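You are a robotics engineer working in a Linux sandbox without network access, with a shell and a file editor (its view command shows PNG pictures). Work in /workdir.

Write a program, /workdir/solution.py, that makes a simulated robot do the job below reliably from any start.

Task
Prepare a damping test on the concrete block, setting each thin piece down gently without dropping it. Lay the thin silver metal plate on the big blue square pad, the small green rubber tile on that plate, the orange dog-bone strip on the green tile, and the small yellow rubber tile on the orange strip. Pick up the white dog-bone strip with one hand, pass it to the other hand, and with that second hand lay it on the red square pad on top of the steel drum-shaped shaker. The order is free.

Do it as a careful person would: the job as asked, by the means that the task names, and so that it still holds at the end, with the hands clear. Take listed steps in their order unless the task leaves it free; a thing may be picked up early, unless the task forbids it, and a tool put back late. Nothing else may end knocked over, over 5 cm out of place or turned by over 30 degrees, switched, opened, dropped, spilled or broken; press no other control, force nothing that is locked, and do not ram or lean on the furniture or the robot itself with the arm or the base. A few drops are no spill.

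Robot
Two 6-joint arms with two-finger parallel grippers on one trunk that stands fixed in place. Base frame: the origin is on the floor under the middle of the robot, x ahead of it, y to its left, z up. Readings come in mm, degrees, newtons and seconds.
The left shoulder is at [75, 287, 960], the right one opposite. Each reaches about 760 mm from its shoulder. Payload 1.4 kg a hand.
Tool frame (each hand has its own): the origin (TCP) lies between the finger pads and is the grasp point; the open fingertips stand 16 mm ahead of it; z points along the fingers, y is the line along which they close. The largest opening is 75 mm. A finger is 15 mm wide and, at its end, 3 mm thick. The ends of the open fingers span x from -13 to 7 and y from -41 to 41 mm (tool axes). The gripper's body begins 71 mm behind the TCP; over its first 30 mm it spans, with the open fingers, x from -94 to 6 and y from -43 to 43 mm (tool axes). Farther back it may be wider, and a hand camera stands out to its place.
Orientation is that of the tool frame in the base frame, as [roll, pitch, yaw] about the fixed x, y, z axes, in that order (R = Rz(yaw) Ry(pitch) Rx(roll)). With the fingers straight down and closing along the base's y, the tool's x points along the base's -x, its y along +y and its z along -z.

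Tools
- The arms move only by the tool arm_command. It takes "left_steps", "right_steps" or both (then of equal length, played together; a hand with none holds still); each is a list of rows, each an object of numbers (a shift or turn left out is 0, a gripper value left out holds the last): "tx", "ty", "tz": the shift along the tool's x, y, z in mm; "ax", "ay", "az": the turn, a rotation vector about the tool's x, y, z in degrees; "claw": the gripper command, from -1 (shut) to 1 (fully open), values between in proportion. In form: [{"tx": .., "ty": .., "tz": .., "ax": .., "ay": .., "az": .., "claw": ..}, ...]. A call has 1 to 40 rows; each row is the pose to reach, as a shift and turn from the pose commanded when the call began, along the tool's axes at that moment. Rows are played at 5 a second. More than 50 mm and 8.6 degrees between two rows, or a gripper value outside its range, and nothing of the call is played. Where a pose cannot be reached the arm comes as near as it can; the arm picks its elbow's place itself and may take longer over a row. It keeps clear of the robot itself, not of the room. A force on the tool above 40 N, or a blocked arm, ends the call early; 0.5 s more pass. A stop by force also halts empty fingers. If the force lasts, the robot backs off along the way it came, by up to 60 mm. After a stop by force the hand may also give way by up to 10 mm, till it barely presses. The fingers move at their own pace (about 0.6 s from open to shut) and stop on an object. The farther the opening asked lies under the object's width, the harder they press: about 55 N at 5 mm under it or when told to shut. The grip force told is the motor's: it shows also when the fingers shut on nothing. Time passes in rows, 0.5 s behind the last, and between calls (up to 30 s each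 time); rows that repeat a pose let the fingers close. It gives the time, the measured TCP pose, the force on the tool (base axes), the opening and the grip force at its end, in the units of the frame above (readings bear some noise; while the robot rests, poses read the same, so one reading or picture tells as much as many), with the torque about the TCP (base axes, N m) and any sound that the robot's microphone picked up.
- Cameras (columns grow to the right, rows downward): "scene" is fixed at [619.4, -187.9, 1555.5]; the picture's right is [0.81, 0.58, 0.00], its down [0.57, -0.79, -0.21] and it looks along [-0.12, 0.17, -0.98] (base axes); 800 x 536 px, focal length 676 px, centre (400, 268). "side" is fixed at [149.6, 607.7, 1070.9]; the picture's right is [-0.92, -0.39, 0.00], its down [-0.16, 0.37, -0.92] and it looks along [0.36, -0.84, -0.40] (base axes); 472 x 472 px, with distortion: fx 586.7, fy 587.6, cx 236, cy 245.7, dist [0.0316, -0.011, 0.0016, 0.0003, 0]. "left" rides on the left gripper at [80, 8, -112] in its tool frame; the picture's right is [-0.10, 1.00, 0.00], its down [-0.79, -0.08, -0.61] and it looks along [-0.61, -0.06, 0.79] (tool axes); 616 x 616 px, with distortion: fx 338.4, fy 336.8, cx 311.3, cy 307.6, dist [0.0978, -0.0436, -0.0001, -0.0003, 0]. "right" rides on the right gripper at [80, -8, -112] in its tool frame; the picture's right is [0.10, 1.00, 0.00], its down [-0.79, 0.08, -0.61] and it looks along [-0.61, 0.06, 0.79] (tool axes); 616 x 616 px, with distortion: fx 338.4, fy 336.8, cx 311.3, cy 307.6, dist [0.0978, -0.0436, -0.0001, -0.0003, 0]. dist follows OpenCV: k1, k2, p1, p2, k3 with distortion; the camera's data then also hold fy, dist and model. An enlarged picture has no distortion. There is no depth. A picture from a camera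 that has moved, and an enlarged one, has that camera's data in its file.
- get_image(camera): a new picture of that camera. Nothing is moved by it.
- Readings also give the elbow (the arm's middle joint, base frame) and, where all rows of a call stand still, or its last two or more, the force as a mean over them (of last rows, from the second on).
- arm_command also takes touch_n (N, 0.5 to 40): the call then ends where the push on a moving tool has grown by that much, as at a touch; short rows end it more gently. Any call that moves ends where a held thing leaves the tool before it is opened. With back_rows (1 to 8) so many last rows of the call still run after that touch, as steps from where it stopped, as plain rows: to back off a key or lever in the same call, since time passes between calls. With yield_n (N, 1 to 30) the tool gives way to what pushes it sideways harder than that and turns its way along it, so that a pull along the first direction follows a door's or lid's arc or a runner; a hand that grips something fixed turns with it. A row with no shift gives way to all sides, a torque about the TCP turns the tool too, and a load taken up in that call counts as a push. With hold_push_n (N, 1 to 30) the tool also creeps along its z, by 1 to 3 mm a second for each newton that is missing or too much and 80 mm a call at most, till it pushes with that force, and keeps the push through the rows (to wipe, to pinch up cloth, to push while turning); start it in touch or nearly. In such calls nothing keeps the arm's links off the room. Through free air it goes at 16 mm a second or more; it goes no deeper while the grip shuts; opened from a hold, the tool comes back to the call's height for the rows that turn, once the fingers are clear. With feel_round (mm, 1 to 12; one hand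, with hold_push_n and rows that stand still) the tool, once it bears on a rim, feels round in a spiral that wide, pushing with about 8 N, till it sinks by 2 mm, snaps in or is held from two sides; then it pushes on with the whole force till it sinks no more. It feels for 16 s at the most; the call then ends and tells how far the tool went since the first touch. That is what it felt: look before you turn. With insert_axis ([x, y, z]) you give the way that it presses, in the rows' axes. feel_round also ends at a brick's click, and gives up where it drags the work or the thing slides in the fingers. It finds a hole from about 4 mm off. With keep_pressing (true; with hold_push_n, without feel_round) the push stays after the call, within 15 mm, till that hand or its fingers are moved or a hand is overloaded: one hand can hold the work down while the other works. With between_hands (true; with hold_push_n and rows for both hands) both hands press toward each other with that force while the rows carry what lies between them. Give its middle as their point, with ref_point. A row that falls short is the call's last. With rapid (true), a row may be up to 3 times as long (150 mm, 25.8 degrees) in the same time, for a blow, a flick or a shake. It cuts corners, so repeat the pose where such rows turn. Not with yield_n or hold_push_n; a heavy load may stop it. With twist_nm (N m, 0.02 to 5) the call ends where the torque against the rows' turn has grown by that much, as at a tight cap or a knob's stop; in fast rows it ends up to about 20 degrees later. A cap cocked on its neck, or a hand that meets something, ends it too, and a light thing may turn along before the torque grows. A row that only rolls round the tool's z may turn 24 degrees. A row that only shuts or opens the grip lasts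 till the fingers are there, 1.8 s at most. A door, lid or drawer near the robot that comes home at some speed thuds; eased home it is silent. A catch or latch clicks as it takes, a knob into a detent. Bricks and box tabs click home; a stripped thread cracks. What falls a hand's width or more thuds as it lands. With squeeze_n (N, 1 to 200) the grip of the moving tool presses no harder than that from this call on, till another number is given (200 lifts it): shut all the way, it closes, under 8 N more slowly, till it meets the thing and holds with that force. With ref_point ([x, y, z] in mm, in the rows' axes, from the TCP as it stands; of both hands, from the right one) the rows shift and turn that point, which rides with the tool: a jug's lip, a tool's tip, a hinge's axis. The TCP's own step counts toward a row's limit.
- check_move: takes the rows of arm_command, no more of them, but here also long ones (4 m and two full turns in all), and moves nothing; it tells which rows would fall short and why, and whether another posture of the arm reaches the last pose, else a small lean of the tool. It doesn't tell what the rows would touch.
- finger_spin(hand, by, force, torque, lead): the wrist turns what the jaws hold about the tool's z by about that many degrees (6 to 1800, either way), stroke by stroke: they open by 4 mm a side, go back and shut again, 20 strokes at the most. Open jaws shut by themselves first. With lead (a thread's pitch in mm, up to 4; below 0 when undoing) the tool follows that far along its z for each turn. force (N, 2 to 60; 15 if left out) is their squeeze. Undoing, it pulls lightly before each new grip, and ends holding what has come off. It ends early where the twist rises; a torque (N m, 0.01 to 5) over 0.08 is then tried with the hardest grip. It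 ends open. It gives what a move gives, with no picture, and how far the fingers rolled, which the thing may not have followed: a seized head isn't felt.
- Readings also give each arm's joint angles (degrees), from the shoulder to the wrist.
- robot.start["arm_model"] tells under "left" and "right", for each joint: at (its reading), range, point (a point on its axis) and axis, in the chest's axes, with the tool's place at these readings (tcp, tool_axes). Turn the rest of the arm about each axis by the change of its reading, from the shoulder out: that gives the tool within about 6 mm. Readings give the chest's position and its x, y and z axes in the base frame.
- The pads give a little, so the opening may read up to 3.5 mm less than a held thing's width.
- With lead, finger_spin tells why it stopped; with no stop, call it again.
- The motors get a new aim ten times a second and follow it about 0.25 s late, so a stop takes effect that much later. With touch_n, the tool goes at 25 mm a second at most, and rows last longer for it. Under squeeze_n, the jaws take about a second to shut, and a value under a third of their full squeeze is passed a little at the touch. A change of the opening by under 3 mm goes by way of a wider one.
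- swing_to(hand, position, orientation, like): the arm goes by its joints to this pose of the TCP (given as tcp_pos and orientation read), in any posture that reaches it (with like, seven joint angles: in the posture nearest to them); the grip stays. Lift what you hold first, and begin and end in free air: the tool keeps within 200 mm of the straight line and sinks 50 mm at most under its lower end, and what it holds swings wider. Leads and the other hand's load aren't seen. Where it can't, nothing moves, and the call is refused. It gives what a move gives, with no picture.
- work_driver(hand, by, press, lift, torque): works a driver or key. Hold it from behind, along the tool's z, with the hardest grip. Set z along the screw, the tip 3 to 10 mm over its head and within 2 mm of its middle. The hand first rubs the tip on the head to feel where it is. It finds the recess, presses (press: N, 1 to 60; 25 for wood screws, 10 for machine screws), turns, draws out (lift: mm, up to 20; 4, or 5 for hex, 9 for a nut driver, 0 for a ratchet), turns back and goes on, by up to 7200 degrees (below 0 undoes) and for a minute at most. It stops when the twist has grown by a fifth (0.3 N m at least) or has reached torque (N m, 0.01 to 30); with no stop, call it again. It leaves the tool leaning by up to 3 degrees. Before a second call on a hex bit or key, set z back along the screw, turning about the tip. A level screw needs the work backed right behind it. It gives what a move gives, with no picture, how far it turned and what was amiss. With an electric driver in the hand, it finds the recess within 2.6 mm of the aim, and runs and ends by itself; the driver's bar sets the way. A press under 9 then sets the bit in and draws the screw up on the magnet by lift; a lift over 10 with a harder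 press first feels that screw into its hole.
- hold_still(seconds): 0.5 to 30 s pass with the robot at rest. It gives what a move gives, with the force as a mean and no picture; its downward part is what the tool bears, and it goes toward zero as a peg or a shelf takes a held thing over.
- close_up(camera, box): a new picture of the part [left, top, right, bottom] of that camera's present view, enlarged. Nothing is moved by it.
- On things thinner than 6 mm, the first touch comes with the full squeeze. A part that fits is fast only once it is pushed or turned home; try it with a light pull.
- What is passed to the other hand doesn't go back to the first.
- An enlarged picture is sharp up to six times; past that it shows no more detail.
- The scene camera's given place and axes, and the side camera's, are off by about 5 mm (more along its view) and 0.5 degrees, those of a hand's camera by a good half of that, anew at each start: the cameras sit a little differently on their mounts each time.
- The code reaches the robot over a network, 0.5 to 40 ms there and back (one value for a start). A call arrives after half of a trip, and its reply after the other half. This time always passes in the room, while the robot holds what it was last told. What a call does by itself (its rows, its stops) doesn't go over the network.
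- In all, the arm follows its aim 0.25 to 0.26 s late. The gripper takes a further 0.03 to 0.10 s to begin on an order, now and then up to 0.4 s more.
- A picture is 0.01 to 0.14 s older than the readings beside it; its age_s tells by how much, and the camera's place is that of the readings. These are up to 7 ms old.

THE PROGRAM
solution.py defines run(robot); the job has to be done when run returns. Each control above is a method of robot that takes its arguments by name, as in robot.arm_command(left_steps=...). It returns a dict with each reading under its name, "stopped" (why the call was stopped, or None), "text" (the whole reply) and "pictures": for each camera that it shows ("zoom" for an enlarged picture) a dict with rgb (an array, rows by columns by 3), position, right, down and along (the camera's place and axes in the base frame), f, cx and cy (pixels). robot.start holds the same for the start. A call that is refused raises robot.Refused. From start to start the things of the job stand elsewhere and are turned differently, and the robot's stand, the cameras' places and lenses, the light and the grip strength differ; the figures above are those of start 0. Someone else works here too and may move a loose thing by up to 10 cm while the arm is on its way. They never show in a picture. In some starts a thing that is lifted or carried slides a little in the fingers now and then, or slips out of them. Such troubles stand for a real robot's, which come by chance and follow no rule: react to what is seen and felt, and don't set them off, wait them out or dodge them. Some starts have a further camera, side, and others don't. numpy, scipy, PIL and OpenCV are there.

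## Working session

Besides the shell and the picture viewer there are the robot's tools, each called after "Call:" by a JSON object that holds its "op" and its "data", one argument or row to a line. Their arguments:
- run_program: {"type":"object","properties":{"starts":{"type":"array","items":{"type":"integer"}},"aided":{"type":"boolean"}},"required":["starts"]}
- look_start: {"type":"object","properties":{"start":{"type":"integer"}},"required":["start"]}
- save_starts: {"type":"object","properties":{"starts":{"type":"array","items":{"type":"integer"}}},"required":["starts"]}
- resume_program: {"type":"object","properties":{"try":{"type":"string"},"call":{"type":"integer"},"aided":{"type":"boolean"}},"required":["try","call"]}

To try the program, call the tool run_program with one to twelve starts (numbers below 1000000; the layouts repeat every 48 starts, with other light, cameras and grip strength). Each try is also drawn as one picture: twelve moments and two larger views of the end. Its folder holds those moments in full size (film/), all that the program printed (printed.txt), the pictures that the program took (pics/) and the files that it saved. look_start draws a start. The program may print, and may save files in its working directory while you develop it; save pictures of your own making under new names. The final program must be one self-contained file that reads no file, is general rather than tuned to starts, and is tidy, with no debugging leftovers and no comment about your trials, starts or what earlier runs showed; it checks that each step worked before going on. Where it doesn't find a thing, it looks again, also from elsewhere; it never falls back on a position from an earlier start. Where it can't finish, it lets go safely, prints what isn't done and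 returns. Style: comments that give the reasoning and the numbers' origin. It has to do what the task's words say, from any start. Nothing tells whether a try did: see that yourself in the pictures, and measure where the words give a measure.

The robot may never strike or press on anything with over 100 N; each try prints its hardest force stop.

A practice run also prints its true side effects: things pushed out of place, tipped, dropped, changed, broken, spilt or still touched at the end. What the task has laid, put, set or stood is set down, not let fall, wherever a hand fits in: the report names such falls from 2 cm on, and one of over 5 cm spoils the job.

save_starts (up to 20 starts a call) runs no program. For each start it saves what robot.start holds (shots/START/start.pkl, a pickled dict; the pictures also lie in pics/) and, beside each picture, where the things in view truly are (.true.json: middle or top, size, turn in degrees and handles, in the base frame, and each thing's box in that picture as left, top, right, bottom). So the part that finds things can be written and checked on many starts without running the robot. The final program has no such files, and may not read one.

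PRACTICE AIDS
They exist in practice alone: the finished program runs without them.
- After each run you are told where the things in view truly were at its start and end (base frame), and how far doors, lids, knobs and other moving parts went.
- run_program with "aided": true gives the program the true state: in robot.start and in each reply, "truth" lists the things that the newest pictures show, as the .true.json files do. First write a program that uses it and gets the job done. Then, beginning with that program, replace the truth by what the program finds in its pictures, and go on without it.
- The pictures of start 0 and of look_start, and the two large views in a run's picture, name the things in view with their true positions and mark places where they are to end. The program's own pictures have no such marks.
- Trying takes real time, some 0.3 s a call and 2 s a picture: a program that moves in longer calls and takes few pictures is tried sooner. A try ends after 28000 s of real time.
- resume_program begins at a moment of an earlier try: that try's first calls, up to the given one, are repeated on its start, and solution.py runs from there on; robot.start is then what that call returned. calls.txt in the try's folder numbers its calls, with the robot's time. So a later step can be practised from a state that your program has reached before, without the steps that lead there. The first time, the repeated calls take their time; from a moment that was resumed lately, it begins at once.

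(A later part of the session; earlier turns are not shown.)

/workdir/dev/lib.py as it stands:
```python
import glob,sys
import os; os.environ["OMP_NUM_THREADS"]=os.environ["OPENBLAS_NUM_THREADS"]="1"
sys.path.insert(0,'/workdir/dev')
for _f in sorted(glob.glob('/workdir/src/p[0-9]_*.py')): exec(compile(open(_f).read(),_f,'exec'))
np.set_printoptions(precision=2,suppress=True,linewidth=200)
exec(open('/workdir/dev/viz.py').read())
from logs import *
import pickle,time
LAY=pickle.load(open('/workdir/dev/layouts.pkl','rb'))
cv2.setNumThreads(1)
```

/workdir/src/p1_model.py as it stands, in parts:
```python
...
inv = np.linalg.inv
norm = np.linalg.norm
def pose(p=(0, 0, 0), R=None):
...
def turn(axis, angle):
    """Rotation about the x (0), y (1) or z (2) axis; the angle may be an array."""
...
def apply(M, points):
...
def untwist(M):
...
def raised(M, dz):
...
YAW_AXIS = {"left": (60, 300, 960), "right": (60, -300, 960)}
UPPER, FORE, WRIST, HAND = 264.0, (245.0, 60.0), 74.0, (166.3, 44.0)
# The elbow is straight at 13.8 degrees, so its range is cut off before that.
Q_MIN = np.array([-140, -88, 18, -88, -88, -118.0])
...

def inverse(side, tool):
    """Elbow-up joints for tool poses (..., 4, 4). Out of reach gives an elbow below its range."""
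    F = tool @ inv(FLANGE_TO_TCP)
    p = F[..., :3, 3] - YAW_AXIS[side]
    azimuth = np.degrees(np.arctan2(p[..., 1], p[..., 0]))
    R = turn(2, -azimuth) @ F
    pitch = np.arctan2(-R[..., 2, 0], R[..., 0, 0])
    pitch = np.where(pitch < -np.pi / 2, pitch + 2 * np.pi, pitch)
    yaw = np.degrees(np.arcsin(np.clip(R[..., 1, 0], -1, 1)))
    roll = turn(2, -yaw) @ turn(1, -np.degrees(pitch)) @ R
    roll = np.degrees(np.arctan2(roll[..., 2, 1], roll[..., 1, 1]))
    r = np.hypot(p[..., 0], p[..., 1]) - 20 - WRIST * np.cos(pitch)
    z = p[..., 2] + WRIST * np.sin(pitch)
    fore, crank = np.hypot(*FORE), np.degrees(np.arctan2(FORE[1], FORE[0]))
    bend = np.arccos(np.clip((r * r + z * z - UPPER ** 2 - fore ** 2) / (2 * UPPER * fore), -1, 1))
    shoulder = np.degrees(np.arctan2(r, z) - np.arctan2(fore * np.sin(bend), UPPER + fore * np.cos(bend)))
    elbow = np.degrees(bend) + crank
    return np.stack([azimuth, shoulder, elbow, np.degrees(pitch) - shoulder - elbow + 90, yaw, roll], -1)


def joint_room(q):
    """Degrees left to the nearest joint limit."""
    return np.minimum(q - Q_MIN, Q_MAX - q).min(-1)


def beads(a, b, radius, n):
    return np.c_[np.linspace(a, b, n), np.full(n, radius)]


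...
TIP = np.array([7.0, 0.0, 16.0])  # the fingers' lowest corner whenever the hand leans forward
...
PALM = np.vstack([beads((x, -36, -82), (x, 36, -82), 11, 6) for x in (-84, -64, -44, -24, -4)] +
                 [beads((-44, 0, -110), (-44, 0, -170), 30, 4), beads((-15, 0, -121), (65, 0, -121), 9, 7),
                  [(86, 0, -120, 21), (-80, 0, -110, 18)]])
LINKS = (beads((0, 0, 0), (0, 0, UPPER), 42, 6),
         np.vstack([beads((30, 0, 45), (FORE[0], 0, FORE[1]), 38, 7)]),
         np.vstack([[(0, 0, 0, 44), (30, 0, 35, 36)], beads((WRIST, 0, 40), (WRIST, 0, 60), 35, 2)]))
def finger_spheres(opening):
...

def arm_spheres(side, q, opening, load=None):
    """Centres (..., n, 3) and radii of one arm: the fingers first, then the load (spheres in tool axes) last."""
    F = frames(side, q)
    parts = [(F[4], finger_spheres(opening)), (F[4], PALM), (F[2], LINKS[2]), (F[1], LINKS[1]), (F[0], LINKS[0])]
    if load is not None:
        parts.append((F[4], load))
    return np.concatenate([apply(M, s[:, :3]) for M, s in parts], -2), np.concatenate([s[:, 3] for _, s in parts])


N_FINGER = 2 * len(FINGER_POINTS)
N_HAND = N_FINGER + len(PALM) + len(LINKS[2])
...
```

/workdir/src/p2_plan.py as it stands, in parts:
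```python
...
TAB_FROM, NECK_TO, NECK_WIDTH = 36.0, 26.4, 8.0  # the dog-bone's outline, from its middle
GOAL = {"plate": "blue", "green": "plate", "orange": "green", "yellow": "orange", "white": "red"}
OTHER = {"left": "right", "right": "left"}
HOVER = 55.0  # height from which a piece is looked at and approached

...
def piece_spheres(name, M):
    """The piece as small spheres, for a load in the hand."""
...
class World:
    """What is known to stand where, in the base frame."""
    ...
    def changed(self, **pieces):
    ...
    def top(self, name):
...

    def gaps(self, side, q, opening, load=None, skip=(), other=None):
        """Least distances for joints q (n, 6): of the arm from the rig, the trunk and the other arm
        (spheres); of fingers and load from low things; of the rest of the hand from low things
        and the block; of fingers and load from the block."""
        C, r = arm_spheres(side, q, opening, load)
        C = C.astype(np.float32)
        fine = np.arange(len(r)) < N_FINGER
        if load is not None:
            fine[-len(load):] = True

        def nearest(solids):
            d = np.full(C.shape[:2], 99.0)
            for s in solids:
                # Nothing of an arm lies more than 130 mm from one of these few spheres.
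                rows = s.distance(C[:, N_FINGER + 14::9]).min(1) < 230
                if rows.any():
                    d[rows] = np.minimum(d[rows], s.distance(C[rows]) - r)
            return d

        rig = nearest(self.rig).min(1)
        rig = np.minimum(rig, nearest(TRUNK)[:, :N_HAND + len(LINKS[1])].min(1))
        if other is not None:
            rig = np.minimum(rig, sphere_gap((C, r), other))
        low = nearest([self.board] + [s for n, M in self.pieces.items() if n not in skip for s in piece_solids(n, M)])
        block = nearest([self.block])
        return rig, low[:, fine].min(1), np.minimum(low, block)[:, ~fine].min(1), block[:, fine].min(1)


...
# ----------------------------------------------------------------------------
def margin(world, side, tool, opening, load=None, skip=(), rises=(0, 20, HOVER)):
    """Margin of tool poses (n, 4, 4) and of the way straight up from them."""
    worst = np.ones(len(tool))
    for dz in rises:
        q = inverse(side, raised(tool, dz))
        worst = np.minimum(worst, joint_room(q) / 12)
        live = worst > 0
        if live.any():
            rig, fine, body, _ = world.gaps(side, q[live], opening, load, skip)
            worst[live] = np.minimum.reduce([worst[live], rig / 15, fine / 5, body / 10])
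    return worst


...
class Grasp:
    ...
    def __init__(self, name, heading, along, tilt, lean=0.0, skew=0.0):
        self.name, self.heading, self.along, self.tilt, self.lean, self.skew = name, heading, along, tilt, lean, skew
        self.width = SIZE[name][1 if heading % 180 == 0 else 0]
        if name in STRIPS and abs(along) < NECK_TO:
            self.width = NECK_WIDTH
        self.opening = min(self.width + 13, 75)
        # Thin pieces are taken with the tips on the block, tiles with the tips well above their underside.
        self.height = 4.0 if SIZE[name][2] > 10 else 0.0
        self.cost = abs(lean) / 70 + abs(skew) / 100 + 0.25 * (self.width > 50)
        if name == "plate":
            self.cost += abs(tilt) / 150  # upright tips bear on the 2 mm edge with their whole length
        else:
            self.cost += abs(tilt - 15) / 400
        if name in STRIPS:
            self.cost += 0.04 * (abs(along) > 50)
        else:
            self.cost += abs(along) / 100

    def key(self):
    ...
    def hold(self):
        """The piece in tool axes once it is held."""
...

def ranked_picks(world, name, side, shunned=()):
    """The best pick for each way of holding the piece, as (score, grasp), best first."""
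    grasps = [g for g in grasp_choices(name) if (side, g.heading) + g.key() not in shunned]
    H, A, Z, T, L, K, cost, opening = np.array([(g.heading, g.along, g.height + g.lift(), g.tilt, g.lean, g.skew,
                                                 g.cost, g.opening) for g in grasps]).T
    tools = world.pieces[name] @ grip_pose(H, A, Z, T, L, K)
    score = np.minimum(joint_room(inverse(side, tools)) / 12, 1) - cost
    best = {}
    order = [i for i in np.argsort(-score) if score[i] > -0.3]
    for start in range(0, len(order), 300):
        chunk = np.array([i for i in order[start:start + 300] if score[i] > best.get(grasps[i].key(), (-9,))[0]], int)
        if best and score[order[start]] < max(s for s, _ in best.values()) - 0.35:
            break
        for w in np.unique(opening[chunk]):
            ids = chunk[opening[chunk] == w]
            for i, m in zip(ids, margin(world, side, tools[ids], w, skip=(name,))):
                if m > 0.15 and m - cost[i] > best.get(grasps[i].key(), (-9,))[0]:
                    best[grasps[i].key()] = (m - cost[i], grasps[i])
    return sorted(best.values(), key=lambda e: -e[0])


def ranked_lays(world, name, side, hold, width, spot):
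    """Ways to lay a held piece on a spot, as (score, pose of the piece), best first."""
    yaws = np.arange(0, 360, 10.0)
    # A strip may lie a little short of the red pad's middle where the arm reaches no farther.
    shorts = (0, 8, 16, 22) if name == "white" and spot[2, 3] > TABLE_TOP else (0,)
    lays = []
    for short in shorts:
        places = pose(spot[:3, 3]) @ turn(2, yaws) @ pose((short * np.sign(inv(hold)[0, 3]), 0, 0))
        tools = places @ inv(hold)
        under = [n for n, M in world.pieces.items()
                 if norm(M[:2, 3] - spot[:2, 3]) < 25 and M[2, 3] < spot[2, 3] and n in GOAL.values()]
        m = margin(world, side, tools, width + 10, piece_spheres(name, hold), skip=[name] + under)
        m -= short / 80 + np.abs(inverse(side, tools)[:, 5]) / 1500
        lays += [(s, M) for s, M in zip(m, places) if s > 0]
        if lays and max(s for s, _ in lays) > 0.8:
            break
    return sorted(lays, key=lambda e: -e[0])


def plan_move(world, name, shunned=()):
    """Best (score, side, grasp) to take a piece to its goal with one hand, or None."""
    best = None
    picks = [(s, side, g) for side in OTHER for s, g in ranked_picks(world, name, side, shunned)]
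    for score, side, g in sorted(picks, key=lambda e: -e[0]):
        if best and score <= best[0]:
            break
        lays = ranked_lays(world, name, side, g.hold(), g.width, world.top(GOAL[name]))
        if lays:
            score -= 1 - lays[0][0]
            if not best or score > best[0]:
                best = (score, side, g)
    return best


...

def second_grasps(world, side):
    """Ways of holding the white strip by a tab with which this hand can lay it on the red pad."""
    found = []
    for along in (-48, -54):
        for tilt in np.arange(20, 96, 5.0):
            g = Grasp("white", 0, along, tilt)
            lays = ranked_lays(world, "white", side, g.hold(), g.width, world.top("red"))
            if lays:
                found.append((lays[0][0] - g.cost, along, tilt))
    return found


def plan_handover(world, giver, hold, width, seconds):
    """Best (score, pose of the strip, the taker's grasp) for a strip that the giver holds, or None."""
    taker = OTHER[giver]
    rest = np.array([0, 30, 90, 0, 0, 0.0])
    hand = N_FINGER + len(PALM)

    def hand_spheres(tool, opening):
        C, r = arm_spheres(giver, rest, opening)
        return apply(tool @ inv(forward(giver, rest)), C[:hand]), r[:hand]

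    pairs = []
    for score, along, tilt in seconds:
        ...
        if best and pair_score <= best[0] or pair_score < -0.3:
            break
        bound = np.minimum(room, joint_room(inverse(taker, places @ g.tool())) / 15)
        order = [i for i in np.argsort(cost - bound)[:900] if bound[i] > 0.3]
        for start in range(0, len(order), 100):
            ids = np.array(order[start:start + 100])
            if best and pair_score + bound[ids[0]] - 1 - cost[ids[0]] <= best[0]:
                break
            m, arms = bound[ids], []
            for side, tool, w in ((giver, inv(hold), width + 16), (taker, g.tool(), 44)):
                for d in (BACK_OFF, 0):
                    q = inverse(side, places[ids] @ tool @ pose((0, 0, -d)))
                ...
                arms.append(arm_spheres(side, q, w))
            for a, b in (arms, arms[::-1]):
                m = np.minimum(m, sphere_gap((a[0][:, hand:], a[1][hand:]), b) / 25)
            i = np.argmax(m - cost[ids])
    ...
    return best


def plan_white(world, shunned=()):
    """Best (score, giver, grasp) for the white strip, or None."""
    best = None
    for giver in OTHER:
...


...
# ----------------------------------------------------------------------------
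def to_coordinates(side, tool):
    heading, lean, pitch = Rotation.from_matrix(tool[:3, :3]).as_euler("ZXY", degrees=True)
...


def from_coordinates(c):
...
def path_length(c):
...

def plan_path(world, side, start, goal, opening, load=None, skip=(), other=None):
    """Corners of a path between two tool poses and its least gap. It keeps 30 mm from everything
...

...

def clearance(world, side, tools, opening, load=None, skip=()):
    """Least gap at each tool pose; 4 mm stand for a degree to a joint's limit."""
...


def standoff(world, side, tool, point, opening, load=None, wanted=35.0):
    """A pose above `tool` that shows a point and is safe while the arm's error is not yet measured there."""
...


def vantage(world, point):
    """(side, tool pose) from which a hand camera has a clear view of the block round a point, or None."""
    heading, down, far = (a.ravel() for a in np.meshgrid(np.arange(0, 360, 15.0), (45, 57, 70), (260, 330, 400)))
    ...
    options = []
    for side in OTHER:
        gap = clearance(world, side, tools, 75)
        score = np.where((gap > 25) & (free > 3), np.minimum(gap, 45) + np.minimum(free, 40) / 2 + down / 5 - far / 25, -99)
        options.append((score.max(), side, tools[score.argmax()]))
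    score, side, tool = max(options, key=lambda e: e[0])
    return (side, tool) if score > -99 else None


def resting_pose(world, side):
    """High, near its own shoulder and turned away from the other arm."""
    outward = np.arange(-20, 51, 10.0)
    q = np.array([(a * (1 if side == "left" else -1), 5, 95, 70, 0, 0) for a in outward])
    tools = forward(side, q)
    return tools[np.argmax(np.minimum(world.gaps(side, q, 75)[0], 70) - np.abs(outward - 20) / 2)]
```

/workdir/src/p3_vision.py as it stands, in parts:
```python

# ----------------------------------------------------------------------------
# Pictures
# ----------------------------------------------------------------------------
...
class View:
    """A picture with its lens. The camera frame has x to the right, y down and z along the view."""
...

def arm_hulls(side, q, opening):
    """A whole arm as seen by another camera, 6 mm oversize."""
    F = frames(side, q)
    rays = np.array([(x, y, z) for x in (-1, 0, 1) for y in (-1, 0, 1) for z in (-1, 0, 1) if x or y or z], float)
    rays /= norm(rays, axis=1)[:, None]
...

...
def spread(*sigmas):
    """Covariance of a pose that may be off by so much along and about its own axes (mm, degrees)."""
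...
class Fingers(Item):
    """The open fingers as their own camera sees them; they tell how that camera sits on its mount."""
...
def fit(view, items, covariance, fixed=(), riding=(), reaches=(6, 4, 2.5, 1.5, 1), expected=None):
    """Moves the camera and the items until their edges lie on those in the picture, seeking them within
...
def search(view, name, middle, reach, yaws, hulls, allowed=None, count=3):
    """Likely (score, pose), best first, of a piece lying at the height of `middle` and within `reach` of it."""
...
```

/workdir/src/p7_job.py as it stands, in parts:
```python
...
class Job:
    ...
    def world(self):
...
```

```bash
cd /workdir && python3 - <<'E'
import re
p='src/p1_model.py'; s=open(p).read()
a=s.index('# The elbow is straight at'); b=s.index('def beads(')
s=s[:a]+'''Q_MIN = np.array([-140, -88, 2, -88, -88, -118.0])
Q_MAX = np.array([140, 118, 175, 88, 88, 118.0])
STRAIGHT = np.degrees(np.arctan2(FORE[1], FORE[0]))  # the elbow's angle at full reach
FLANGE_TO_TCP = pose((HAND[0], 0, -HAND[1])) @ turn(1, 90)


class Chain:
    """An arm's geometry. Its error is an offset of each joint from its reading, and a shift of the whole."""

    def __init__(self, side, error=None):
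        self.side, self.error = side, np.zeros(9) if error is None else error

    def frames(self, q):
        """Shoulder, elbow, wrist pitch, wrist yaw and tool frames for joints q (..., 6)."""
        q = q + self.error[:6]
        shoulder = pose(YAW_AXIS[self.side] + self.error[6:]) @ turn(2, q[..., 0]) @ pose((20, 0, 0)) @ turn(1, q[..., 1])
        elbow = shoulder @ pose((0, 0, UPPER)) @ turn(1, q[..., 2] - 90)
        pitch = elbow @ pose((FORE[0], 0, FORE[1])) @ turn(1, q[..., 3])
        yaw = pitch @ pose((WRIST, 0, 0)) @ turn(2, q[..., 4])
        return shoulder, elbow, pitch, yaw, yaw @ turn(0, q[..., 5]) @ FLANGE_TO_TCP

    def forward(self, q):
        return self.frames(q)[-1]

    def inverse(self, tool):
        """Elbow-up joints for tool poses (..., 4, 4). Out of reach gives a straight elbow."""
        F = tool @ inv(FLANGE_TO_TCP)
        p = F[..., :3, 3] - YAW_AXIS[self.side] - self.error[6:]
        azimuth = np.degrees(np.arctan2(p[..., 1], p[..., 0]))
        R = turn(2, -azimuth) @ F
        pitch = np.arctan2(-R[..., 2, 0], R[..., 0, 0])
        pitch = np.where(pitch < -np.pi / 2, pitch + 2 * np.pi, pitch)
        yaw = np.degrees(np.arcsin(np.clip(R[..., 1, 0], -1, 1)))
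        roll = turn(2, -yaw) @ turn(1, -np.degrees(pitch)) @ R
        roll = np.degrees(np.arctan2(roll[..., 2, 1], roll[..., 1, 1]))
        r = np.hypot(p[..., 0], p[..., 1]) - 20 - WRIST * np.cos(pitch)
        z = p[..., 2] + WRIST * np.sin(pitch)
        fore = np.hypot(*FORE)
        bend = np.arccos(np.clip((r * r + z * z - UPPER ** 2 - fore ** 2) / (2 * UPPER * fore), -1, 1))
        shoulder = np.degrees(np.arctan2(r, z) - np.arctan2(fore * np.sin(bend), UPPER + fore * np.cos(bend)))
        elbow = np.degrees(bend) + STRAIGHT
        q = np.stack([azimuth, shoulder, elbow, np.degrees(pitch) - shoulder - elbow + 90, yaw, roll], -1)
        return q - self.error[:6]

    def room(self, q):
        """Degrees left to the nearest joint limit. Near full reach the arm is restless and hard to
        steer, so each millimetre short of that counts like a degree."""
        bend = np.maximum(q[..., 2] + min(self.error[2], 0) - STRAIGHT, 0)
        short = (UPPER + np.hypot(*FORE)) * (1 - np.cos(np.radians(bend / 2)))
        return np.minimum(np.minimum(q - Q_MIN, Q_MAX - q).min(-1), short - 0.5)

    def spheres(self, q, opening, load=None):
        """Centres (..., n, 3) and radii: the fingers first, and the load (spheres in tool axes) last."""
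        F = self.frames(q)
        parts = [(F[4], finger_spheres(opening)), (F[4], PALM), (F[2], LINKS[2]), (F[1], LINKS[1]), (F[0], LINKS[0])]
        if load is not None:
            parts.append((F[4], load))
        return np.concatenate([apply(M, s[:, :3]) for M, s in parts], -2), np.concatenate([s[:, 3] for _, s in parts])


'''+s[b:]
a=s.index('def arm_spheres('); b=s.index('N_FINGER =')
s=s[:a]+s[b:]
open(p,'w').write(s)

p='src/p2_plan.py'; s=open(p).read()
s=s.replace('OTHER = {"left": "right", "right": "left"}\n','')
s=s.replace('arm_spheres(side, ','arm.spheres(').replace('inverse(side, ','arm.inverse(').replace('joint_room(','arm.room(')
s=s.replace('def gaps(self, side,','def gaps(self, arm,').replace('world.gaps(side,','world.gaps(arm,')
for f in ('margin(world, ','ranked_picks(world, name, ','ranked_lays(world, name, ','second_grasps(world, ','ranked_lays(world, "white", ','to_coordinates(','plan_path(world, ','clearance(world, ','standoff(world, ','resting_pose(world, '):
    s=s.replace(f+'side',f+'arm')
s=s.replace('if (side, g.heading) + g.key() not in shunned','if (arm.side, g.heading) + g.key() not in shunned')
a=s.index('def plan_move('); b=s.index('# ----------------------------------------------------------------------------\n# The handover')
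s=s[:a]+'''def plan_move(world, arms, name, shunned=()):
    """Best (score, arm, grasp) to take a piece to its goal with one hand, or None."""
    best = None
    picks = [(s, arm, g) for arm in arms for s, g in ranked_picks(world, name, arm, shunned)]
    for score, arm, g in sorted(picks, key=lambda e: -e[0]):
        if best and score <= best[0]:
            break
        lays = ranked_lays(world, name, arm, g.hold(), g.width, world.top(GOAL[name]))
        if lays:
            score -= 1 - lays[0][0]
            if not best or score > best[0]:
                best = (score, arm, g)
    return best


'''+s[b:]
s=s.replace('''                found.append((lays[0][0] - g.cost, along, tilt))''','''                # Beyond a tilt of 40 degrees the hand's camera sees the strip nearly edge-on.
                found.append((lays[0][0] - g.cost - np.clip(tilt - 35, 0, 15) / 75, along, tilt))''')
s=s.replace('''def plan_handover(world, giver, hold, width, seconds):''','''def plan_handover(world, giver, taker, hold, width, seconds):''').replace('    taker = OTHER[giver]\n','')
s=s.replace('C, r = arm_spheres(giver, rest, opening)','C, r = giver.spheres(rest, opening)').replace('inv(forward(giver, rest))','inv(giver.forward(rest))')
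s=s.replace('arm.room(inverse(giver, places @ inv(hold)))','giver.room(giver.inverse(places @ inv(hold)))').replace('arm.room(inverse(taker, places @ g.tool()))','taker.room(taker.inverse(places @ g.tool()))')
s=s.replace('for side, tool, w in ((giver','for arm, tool, w in ((giver').replace('m, arms = bound[ids], []','m, bodies = bound[ids], []').replace('arms.append(arm.spheres(q, w))','bodies.append(arm.spheres(q, w))').replace('for a, b in (arms, arms[::-1])','for a, b in (bodies, bodies[::-1])')
a=s.index('def plan_white('); b=s.index('# ----------------------------------------------------------------------------\n# Paths')
s=s[:a]+'''def plan_white(world, arms, shunned=()):
    """Best (score, giver, grasp) for the white strip, or None."""
    best = None
    for giver, taker in (arms, arms[::-1]):
        picks = [(s - 0.3 * (g.along > -TAB_FROM), g) for s, g in ranked_picks(world, "white", giver, shunned)]
        seconds = second_grasps(world, taker) if picks else []
        for score, g in sorted(picks, key=lambda e: -e[0])[:8] if seconds else []:
            if best and score + max(seconds)[0] - 1 <= best[0] + 0.05:
                break
            handover = plan_handover(world, giver, taker, g.hold(), g.width, seconds)
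            if handover and (not best or score + handover[0] - 1 > best[0]):
                best = (score + handover[0] - 1, giver, g)
    return best


'''+s[b:]
s=s.replace('''            self.cost += abs(tilt - 15) / 400
''','''            # A hand that leans well back leaves room for the other hand on the white strip.
            self.cost += abs(tilt - (30 if name == "white" else 15)) / 400
''')
s=s.replace('''def vantage(world, point):
    """(side, tool pose)''','''def vantage(world, arms, point):
    """(arm, tool pose)''').replace('    for side in OTHER:\n        gap = clearance','    for arm in arms:\n        gap = clearance').replace('options.append((score.max(), side,','options.append((score.max(), arm,').replace('score, side, tool = max(options','score, arm, tool = max(options').replace('return (side, tool) if score','return (arm, tool) if score')
s=s.replace('if side == "left" else -1','if arm.side == "left" else -1').replace('tools = forward(side, q)','tools = arm.forward(q)')
open(p,'w').write(s)
print([l for l in s.split('\n') if re.search(r'\bside\b',l)])

p='src/p3_vision.py'; s=open(p).read()
s=s.replace('''def arm_hulls(side, q, opening):
    """A whole arm as seen by another camera, 6 mm oversize."""
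    F = frames(side, q)
''','''def arm_hulls(F, opening):
    """A whole arm, given by its frames, as seen by another camera; 6 mm oversize."""
''')
open(p,'w').write(s)
E
cat > src/p5_arm.py <<'E'


# ----------------------------------------------------------------------------
# An arm: where it truly is, and how to bring it to a pose despite friction
# ----------------------------------------------------------------------------
class Trouble(Exception):
    """A step did not work out; the job looks again and goes on from what it sees."""


ROW_KEYS = ("tx", "ty", "tz", "ax", "ay", "az")
# Degrees that each joint stays behind its aim through friction; refined as the arm moves.
LAG = np.array([0.22, 0.72, 0.3, 0.45, 0.35, 0.28])
# The readings' error is taken as an offset of each joint (degrees; together the 2 to 6 degrees
# at the hand) and a shift of the whole arm (mm), which also takes up the scene camera's error.
ERROR_SPREAD = (1.0, 1.0, 1.2, 2.3, 2.0, 2.0, 10, 10, 4)


class Arm(Chain):
    def __init__(self, robot, side):
        super().__init__(side)
        self.robot, self.as_read = robot, Chain(side)
        self.read(robot.start)
        self.aim = self.q.copy()
        self.lag = np.array([-LAG, LAG])
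        self.claw = 1.0
        self.doubt = spread(*ERROR_SPREAD)
        self.mount = inv(self.reading) @ View(robot.start["pictures"][side], 1).camera
        self.mount_errors = []
        # The held piece, the width it is gripped by, its pose in tool axes and the covariance of that.
        self.load, self.width, self.hold, self.hold_doubt = None, None, None, None
        self.dropped = None

    def read(self, reply):
        R = Rotation.from_euler("xyz", reply[self.side + "_orientation"], degrees=True).as_matrix()
        self.reading = pose(reply[self.side + "_tcp_pos"], R)
        self.q = self.as_read.inverse(self.reading)
        self.opening = reply[self.side + "_grip_width"]

    def tool(self):
        return self.forward(self.q)

    def tip(self):
        return apply(self.tool(), TIP)

    def joints_for(self, tools):
        return np.clip(self.inverse(tools), np.maximum(Q_MIN, (-180, -180, STRAIGHT + 4, -180, -180, -180)), Q_MAX)

    def holds(self, width):
        """The pads give by up to 3.5 mm."""
        return width - 4.5 < self.opening < width + 2.5

    def load_spheres(self):
        return piece_spheres(self.load, self.hold) if self.load else None

    def body(self):
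        return self.spheres(self.q, self.opening, self.load_spheres())

    def hulls(self):
        return arm_hulls(self.frames(self.q), self.opening)

    # What the hand's camera tells about the arm

    def mount_error(self):
        return np.median(self.mount_errors, 0) if self.mount_errors else np.zeros(3)

    def camera(self, change=0.0):
        return Chain(self.side, self.error + change).forward(self.q) @ pose(-self.mount_error()) @ self.mount

    def place_camera(self, view):
        """Takes the newest reading from a picture, checks the mount by the fingers in it and puts its camera right."""
        self.reading = view.camera @ inv(self.mount)
        self.q = self.as_read.inverse(self.reading)
        if not self.load and len(self.mount_errors) < 7 and self.opening > 20:
            fingers, view.camera = Fingers(pose(self.mount_error()), self.opening), self.mount
            fit(view, [fingers], spread(0, 0, 0, 0, 0, 0), reaches=(8, 6, 4, 2.5, 1.5, 1, 0.7))
            if fingers.support > 0.7:
                self.mount_errors.append(fingers.pose[:3, 3])
        view.camera = self.camera()

    def sensitivity(self):
        return np.stack([untwist(inv(self.camera()) @ self.camera(0.01 * e)) / 0.01 for e in np.eye(9)], 1)

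    def camera_covariance(self):
        J = self.sensitivity()
        return J @ self.doubt @ J.T

    def learn(self, camera, covariance):
        """Kalman update from a fitted camera pose; the fit has already weighed it against the expected one."""
        before = self.camera_covariance()
        gain = self.doubt @ self.sensitivity().T @ inv(before)
        for _ in range(3):
            self.error = self.error + gain @ untwist(inv(self.camera()) @ camera)
        self.doubt = self.doubt - gain @ (before - covariance) @ gain.T

    # Moving

    def anchor(self):
        """Rows count from the commanded pose, which is not told; a swing to the present pose makes it known."""
        angles = Rotation.from_matrix(self.reading[:3, :3]).as_euler("xyz", degrees=True)
        self.aim = self.q
        try:
            self.read(self.robot.swing_to(hand=self.side, position=self.reading[:3, 3].tolist(), orientation=angles.tolist()))
        except self.robot.Refused:
            pass

    def play(self, aims):
        """Sends joint aims as rows, with more put in where a step would exceed 45 mm or 8 degrees."""
        aims = np.vstack([self.aim, aims])
        poses = self.as_read.forward(aims)
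        steps = untwist(inv(poses[:-1]) @ poses[1:])
        parts = np.ceil(np.maximum(norm(steps[:, :3], axis=1) / 45, norm(steps[:, 3:], axis=1) / 8) + 1e-6).astype(int)
        aims = np.vstack([np.linspace(a, b, n + 1)[1:] for a, b, n in zip(aims, aims[1:], parts)])
        for first in range(0, len(aims), 40):
            part, q, place = aims[first:first + 40], self.q, self.reading[:3, 3]
            rows = [dict(zip(ROW_KEYS, v.tolist()), claw=float(self.claw))
                    for v in untwist(inv(self.as_read.forward(self.aim)) @ self.as_read.forward(part))]
            reply = self.robot.arm_command(**{self.side + "_steps": rows})
            self.read(reply)
            # Play in the gears and sag change the error: by 0.1 degrees with any move, more with a long one.
            moved = np.abs(self.q - q)
            self.doubt = self.doubt + spread(*(np.minimum(moved / 2, 0.1) + 0.008 * moved),
                                             *[0.2 + 0.006 * norm(self.reading[:3, 3] - place)] * 3)
            self.aim = self.q.copy() if reply["stopped"] else part[-1]
            if self.load and not self.holds(self.width):
                self.dropped, self.load = self.load, None
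                raise Trouble(f"the {self.dropped} piece slipped out of the {self.side} hand")
            if reply["stopped"]:
                raise Trouble(f"the {self.side} arm was stopped: {reply['stopped']}")

    def glide(self, q, rest=True):
        """Moves through joint angles. Each joint's aim leads by its friction in the way that it is going.
        To rest, the aims are then taken back to the middle of the friction, or the joints would creep on."""
        trail = np.vstack([self.q] * 4 + [q])
        way = np.clip((q - trail[:-4]) / 0.08, -1, 1)
        aims = q + self.lag.mean(0) + way * (self.lag[1] - self.lag[0]) / 2
        self.play(np.vstack([aims, aims[-1]] + [q[-1] + self.lag.mean(0)] * rest))
        if rest:
            for j in np.flatnonzero(np.abs(q[-1] - trail[-5]) > 0.15):
                self.lag[int(way[-1, j] > 0), j] += 0.35 * np.clip(q[-1, j] - self.q[j], -0.6, 0.6)

    def follow(self, corners, pace, rest=True):
        """Along straight legs, at most `pace` mm a row (a joint's degree counts as 4 mm), easing in and out."""
        c = np.vstack([corners[0]] + [np.linspace(a, b, 25)[1:] for a, b in zip(corners, corners[1:])])
        q = self.joints_for(from_coordinates(c))
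        way = np.r_[0, np.cumsum(np.maximum(path_length(c), 4 * np.abs(np.diff(q, axis=0)).max(1)) + 1e-6)]
        speed = np.ones(int(way[-1] / pace) + 4)
        speed[:2], speed[-3:] = (0.35, 0.75), speed[-3:] * (0.75, 0.45, 0.15)
        s = way[-1] * np.cumsum(speed) / speed.sum()
        self.glide(np.stack([np.interp(s, way, angles) for angles in q.T], 1), rest)

    def straight(self, tool, pace=12.0, rest=True):
        self.follow(np.array([to_coordinates(self, M) for M in (self.tool(), tool)]), pace, rest)

    def miss(self, tool):
        """How far the fingertips are from where a pose puts them (mm, tool axes), and the turn (degrees)."""
        return untwist(inv(tool @ pose(TIP)) @ self.tool() @ pose(TIP))

    def settle(self, tool, tolerance=1.5, tries=4):
        """The joints stick and slip by about 1 mm at the hand, so a pose may take several goes."""
        for _ in range(tries):
            miss = self.miss(tool)
            if norm(miss[:3]) < tolerance and norm(miss[3:]) < 0.7 * tolerance:
                break
            self.straight(tool)

    def touch_down(self, tool, deepest=10.0):
        """Lowers the hand to a pose, and on by 2.5 mm at a time until it no longer follows. Friction hides
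        a light touch in the force reading, but the arm is so soft that this presses with only 2 or 3 N."""
        self.straight(tool, 3, rest=False)
        borne = False
        for depth in np.arange(2.5, deepest + 1, 2.5):
            before = self.tip()[2]
            step = self.joints_for(raised(tool, -depth)) - self.joints_for(raised(tool, 2.5 - depth))
            self.play([self.aim + step / 2, self.aim + step])
            borne = before - self.tip()[2] < 1.0 and self.tip()[2] > apply(tool, TIP)[2] - depth + 2.0
            if borne:
                break
        self.play([self.q + self.lag.mean(0)])
        return borne

    def grip(self, opening):
        self.claw = float(np.clip(opening / 37.5 - 1, -1, 1))
        self.play([self.aim] * 2)
E
cat > dev/feas3.py <<'E'
from lib import *
import pickle,time,sys
A=[Chain('left'),Chain('right')]
def ds(p): return 'NONE'+' '*26 if not p else f'{p[0]:4.1f} {p[1].side[0]} t{p[2].tilt:3.0f} a{p[2].along:3.0f} l{p[2].lean:3.0f} k{p[2].skew:3.0f} w{p[2].width:2.0f}'
for s in (range(48) if len(sys.argv)<2 else map(int,sys.argv[1:])):
    t0=time.time(); w=World(*LAY[s]); p=plan_white(w,A); line=f'{s:2d} W '+ds(p)
    if p:
        tk=A[p[1] is A[0]]
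        h=plan_handover(w,p[1],tk,p[2].hold(),p[2].width,second_grasps(w,tk)); line+=f' @{h[1][:3,3].astype(int)} t{h[2].tilt:2.0f} a{h[2].along}'
    w=w.changed(white=None); t1=time.time()
    for n in('plate','green','orange','yellow'):
        p=plan_move(w,A,n); line+=' | '+ds(p)
        M=ranked_lays(w,n,p[1],p[2].hold(),p[2].width,w.top(GOAL[n]))[0][1] if p else w.top(GOAL[n])
        w=w.changed(**{n:M})
    print(line,'%.0f %.0f'%(t1-t0,time.time()-t1),flush=True)
E
cd dev && (python3 feas3.py $(seq 0 23) > /tmp/a.txt 2>&1 & python3 feas3.py $(seq 24 47) > /tmp/b.txt 2>&1; wait); cat /tmp/a.txt /tmp/b.txt | sed -E 's/ +l  0//g; s/ +k  0//g; s/ +a  0//g; s/ w(24|30|44)//g; s/ +/ /g'
```

```text
['    grasps = [g for g in grasp_choices(name) if (arm.side, g.heading) + g.key() not in shunned]', '    q = np.array([(a * (1 if arm.side == "left" else -1), 5, 95, 70, 0, 0) for a in outward])']
 0 W 0.9 l t 35 a-47 @[490 60 625] t35 a-54 | 0.8 r t 30 | 1.0 l t 20 | 0.8 l t 35 a-16 l -8 w 8 | 0.6 l t 55 3 1
 1 W 1.0 l t 40 a-47 @[430 60 625] t35 a-48 | 0.8 r t 30 | 1.0 l t 15 | 1.0 l t 20 a-47 | 0.8 r t 50 a -7 4 2
 2 W 0.8 l t 30 a-47 @[400 60 625] t45 a-54 | 0.8 r t 25 | 1.0 l t 15 | 1.0 l t 15 a-47 | 0.8 r t 50 a -7 2 2
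 3 W 1.0 l t 40 a-47 @[430 -60 625] t35 a-48 | 0.8 r t 30 | 1.0 l t 15 | 1.0 l t 15 a-47 | 0.8 l t 50 a -7 4 2
 4 W 0.7 l t 30 a-47 l 8 @[400 30 625] t45 a-54 | 1.0 r t 0 | 1.0 l t 15 | 1.0 r t 25 a 8 w 8 | 0.6 l t 55 3 3
 5 W 1.0 l t 40 a-47 @[430 -30 625] t35 a-48 | 1.0 r t 0 | 1.0 l t 15 | 0.9 l t 20 a -8 l -8 w 8 | 0.8 l t 50 4 2
 6 W 1.0 l t 40 a-47 @[430 30 625] t35 a-48 | 0.8 r t 35 | 1.0 l t 15 | 1.0 l t 15 a-47 | 0.8 r t 50 a -7 4 1
 7 W 1.0 l t 40 a-47 @[430 -60 625] t35 a-48 | 1.0 r t 0 | 1.0 r t 15 | 1.0 l t 25 a-47 | 0.6 l t 55 4 2
 8 W 0.8 l t 30 a-47 @[400 30 625] t45 a-54 | 1.0 r t 0 | 1.0 r t 15 | 0.6 l t 25 a 16 l-16 k-10 w 8 | 0.8 r t 50 a -7 3 2
 9 W 1.0 l t 40 a-47 @[430 -30 625] t35 a-48 | 0.9 r t 20 | 1.0 l t 25 | 1.0 l t 15 a-16 w 8 | 0.8 r t 50 a -7 5 1
10 W 0.0 l t 25 a-53 @[400 240 720] t90 a-54 | 0.9 l t -5 | 1.0 l t 10 | 1.0 l t 15 a 47 | 0.7 l t 55 a -7 k 10 7 2
11 W 0.8 l t 40 a-47 l -8 @[430 -60 625] t35 a-48 | 0.8 r t 35 | 1.0 r t 15 | 1.0 l t 20 w 8 | 0.8 l t 50 a -7 5 2
12 W 0.8 l t 30 a-47 @[490 150 625] t40 a-54 | 0.9 r t 10 | 1.0 l t 20 | 1.0 l t 15 a-47 | 0.8 r t 50 a -7 2 1
13 W 0.7 l t 30 a-47 @[490 0 625] t60 a-48 | 0.5 r t 30 a -7 w60 | 1.0 r t 15 | 0.9 l t 35 a-47 | 0.8 r t 50 a -7 3 1
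14 W 0.8 l t 30 a-47 @[400 60 625] t45 a-54 | 0.9 r t 20 | 1.0 l t 15 | 1.0 r t 15 a-47 | 0.6 l t 55 3 2
15 W 0.8 l t 30 a-47 @[400 60 625] t45 a-54 | 0.6 r t 40 k 10 | 0.9 l t 35 | 0.8 l t 40 a-47 k-10 | 0.8 r t 50 a -7 2 1
16 W 1.0 l t 40 a-47 @[430 -30 625] t35 a-48 | 1.0 r t 0 | 1.0 l t 15 | 0.9 l t 35 a 47 | 0.8 l t 50 a -7 4 2
17 W 0.8 l t 30 a-47 @[400 60 625] t45 a-54 | 0.8 r t-20 | 1.0 l t 15 | 1.0 l t 25 a-47 | 0.8 r t 50 a -7 3 2
18 W 1.0 l t 40 a-47 @[370 0 625] t35 a-48 | 0.8 l t-15 a 7 | 1.0 r t 15 | 1.0 l t 20 a-47 | 0.6 l t 55 4 2
19 W 1.0 l t 40 a-47 @[430 -30 625] t35 a-48 | 1.0 r t 0 | 1.0 l t 15 | 1.0 l t 15 w 8 | 0.8 r t 50 a -7 4 2
20 W 0.8 l t 30 a-47 @[400 30 625] t45 a-54 | 0.5 r t 40 w60 | 1.0 r t 15 | 0.9 l t 35 a-47 | 0.8 r t 50 a -7 3 2
21 W 1.0 l t 40 a-47 @[430 -30 625] t35 a-48 | 0.6 r t -5 w60 | 1.0 r t 15 | 0.9 r t 40 a 8 w 8 | 0.8 l t 50 a -7 4 2
22 W 1.0 l t 40 a-47 @[370 60 625] t35 a-48 | 0.9 r t 15 | 1.0 r t 15 | 1.0 l t 15 a 16 w 8 | 0.8 r t 50 k-10 4 3
23 W 0.9 l t 30 a-47 @[490 60 625] t40 a-54 | 0.8 r t 25 | 1.0 l t 15 | 1.0 l t 25 a-47 | 0.8 l t 50 a -7 3 1
24 W 1.0 l t 40 a-47 @[430 -30 625] t35 a-48 | 0.8 r t 35 | 1.0 l t 15 | 0.8 l t 40 a-16 k-10 w 8 | 0.8 r t 50 a -7 6 2
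25 W 1.0 l t 40 a-47 @[370 0 625] t35 a-48 | 0.9 r t 10 | 1.0 l t 15 | 1.0 l t 15 a-47 | 0.8 r t 50 a -7 5 2
26 W 0.8 l t 30 a-47 @[400 30 625] t45 a-54 | 0.9 r t 15 | 1.0 r t 15 | 1.0 r t 15 a-47 | 0.8 r t 50 a -7 4 2
27 W 1.0 l t 40 a-47 @[430 -30 625] t35 a-48 | 0.4 r t 45 w60 | 1.0 r t 15 | 1.0 l t 15 a-47 | 0.8 r t 50 k-10 3 2
28 W 1.0 l t 40 a-47 @[430 -60 625] t35 a-48 | 0.8 r t 30 | 1.0 r t 15 | 1.0 l t 30 a-47 | 0.8 l t 50 a -7 4 2
29 W 1.0 l t 40 a-47 @[430 30 625] t35 a-48 | 1.0 r t 0 | 1.0 l t 15 | 0.9 l t 15 a -8 l -8 w 8 | 0.6 l t 55 4 2
30 W 1.0 l t 40 a-47 @[370 60 625] t35 a-48 | 0.9 r t 10 | 1.0 l t 15 | 1.0 l t 15 a-47 | 0.8 r t 45 a -7 k-10 3 2
31 W 0.7 l t 30 a-47 @[490 0 625] t60 a-48 | 0.8 r t 25 | 1.0 r t 20 | 0.8 l t 20 a -8 l-16 w 8 | 0.8 r t 50 a -7 3 1
32 W 1.0 l t 40 a-47 @[430 -30 625] t35 a-48 | 0.9 r t-10 | 1.0 l t 15 | 0.9 l t 15 a -8 l -8 w 8 | 0.8 r t 50 a -7 5 2
33 W 1.0 l t 40 a-47 @[430 30 625] t35 a-48 | 0.8 r t 25 | 1.0 r t 15 | 1.0 l t 15 a -8 w 8 | 0.8 r t 50 a -7 3 1
34 W 1.0 l t 40 a-47 @[430 -30 625] t35 a-48 | 0.9 r t 10 | 1.0 l t 15 | 0.6 l t 45 a-47 l 8 k 20 | 0.8 l t 45 a -7 k-10 5 2
35 W 1.0 l t 40 a-47 @[430 -30 625] t35 a-48 | 1.0 r t 0 | 1.0 l t 15 | 1.0 l t 15 a-47 | 0.8 r t 50 k-10 4 2
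36 W 1.0 l t 40 a-47 @[430 30 625] t35 a-48 | 0.9 r t 10 | 1.0 l t 25 | 0.9 l t 20 l -8 w 8 | 0.8 r t 50 a -7 4 2
37 W 0.8 l t 30 a-47 @[400 60 625] t45 a-54 | 0.9 r t 20 | 1.0 r t 15 | 0.8 l t 15 a 16 l 16 w 8 | 0.8 r t 50 a -7 2 2
38 W 0.4 l t 60 a-47 l -8 @[ 460 -180 625] t20 a-48 | 1.0 r t 0 | 1.0 r t 15 | 1.0 r t 15 a-47 | 0.8 r t 50 k-10 5 1
39 W 0.8 l t 30 a-47 @[400 60 625] t45 a-54 | 0.9 r t 5 | 1.0 r t 15 | 0.8 l t 20 a -8 l-16 w 8 | 0.8 r t 50 a -7 3 2
40 W 0.8 l t 30 a-47 @[400 30 625] t45 a-54 | 0.9 r t 20 | 1.0 l t 15 | 0.8 l t 20 a -8 l-16 w 8 | 0.8 r t 50 a -7 4 2
41 W 1.0 l t 40 a-47 @[430 -30 625] t35 a-48 | 1.0 r t 0 | 1.0 l t 15 | 0.9 l t 45 a-16 w 8 | 0.6 l t 55 4 1
42 W 0.8 l t 30 a-47 @[400 60 625] t45 a-54 | 1.0 r t 0 | 1.0 r t 15 | 1.0 r t 25 a-47 | 0.8 r t 50 3 2
43 W 0.3 l t 30 l -8 w 8 @[460 90 625] t70 a-48 | 0.9 r t -5 | 1.0 l t 15 | 0.8 l t 40 a-47 k-10 | 0.6 l t 55 12 1
44 W 0.8 l t 30 a-47 @[400 60 625] t45 a-54 | 0.7 r t 35 k 10 | 1.0 r t 15 | 0.9 l t 25 a-47 l 8 | 0.8 r t 50 a -7 3 2
45 W 0.8 l t 30 a-47 @[400 30 625] t45 a-54 | 0.8 r t-10 k 10 | 1.0 r t 15 | 0.8 l t 15 a 16 l 16 w 8 | 0.8 r t 50 a -7 3 3
46 W 0.7 l t 30 a-47 @[460 0 625] t60 a-48 | 0.4 r t 45 w60 | 1.0 l t 15 | 0.9 l t 40 a 47 | 0.7 r t 55 a -7 k 10 2 1
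47 W 1.0 l t 40 a-47 @[370 60 625] t35 a-48 | 0.8 r t 35 | 1.0 l t 15 | 1.0 l t 15 a-16 w 8 | 0.6 l t 55 5 1
```

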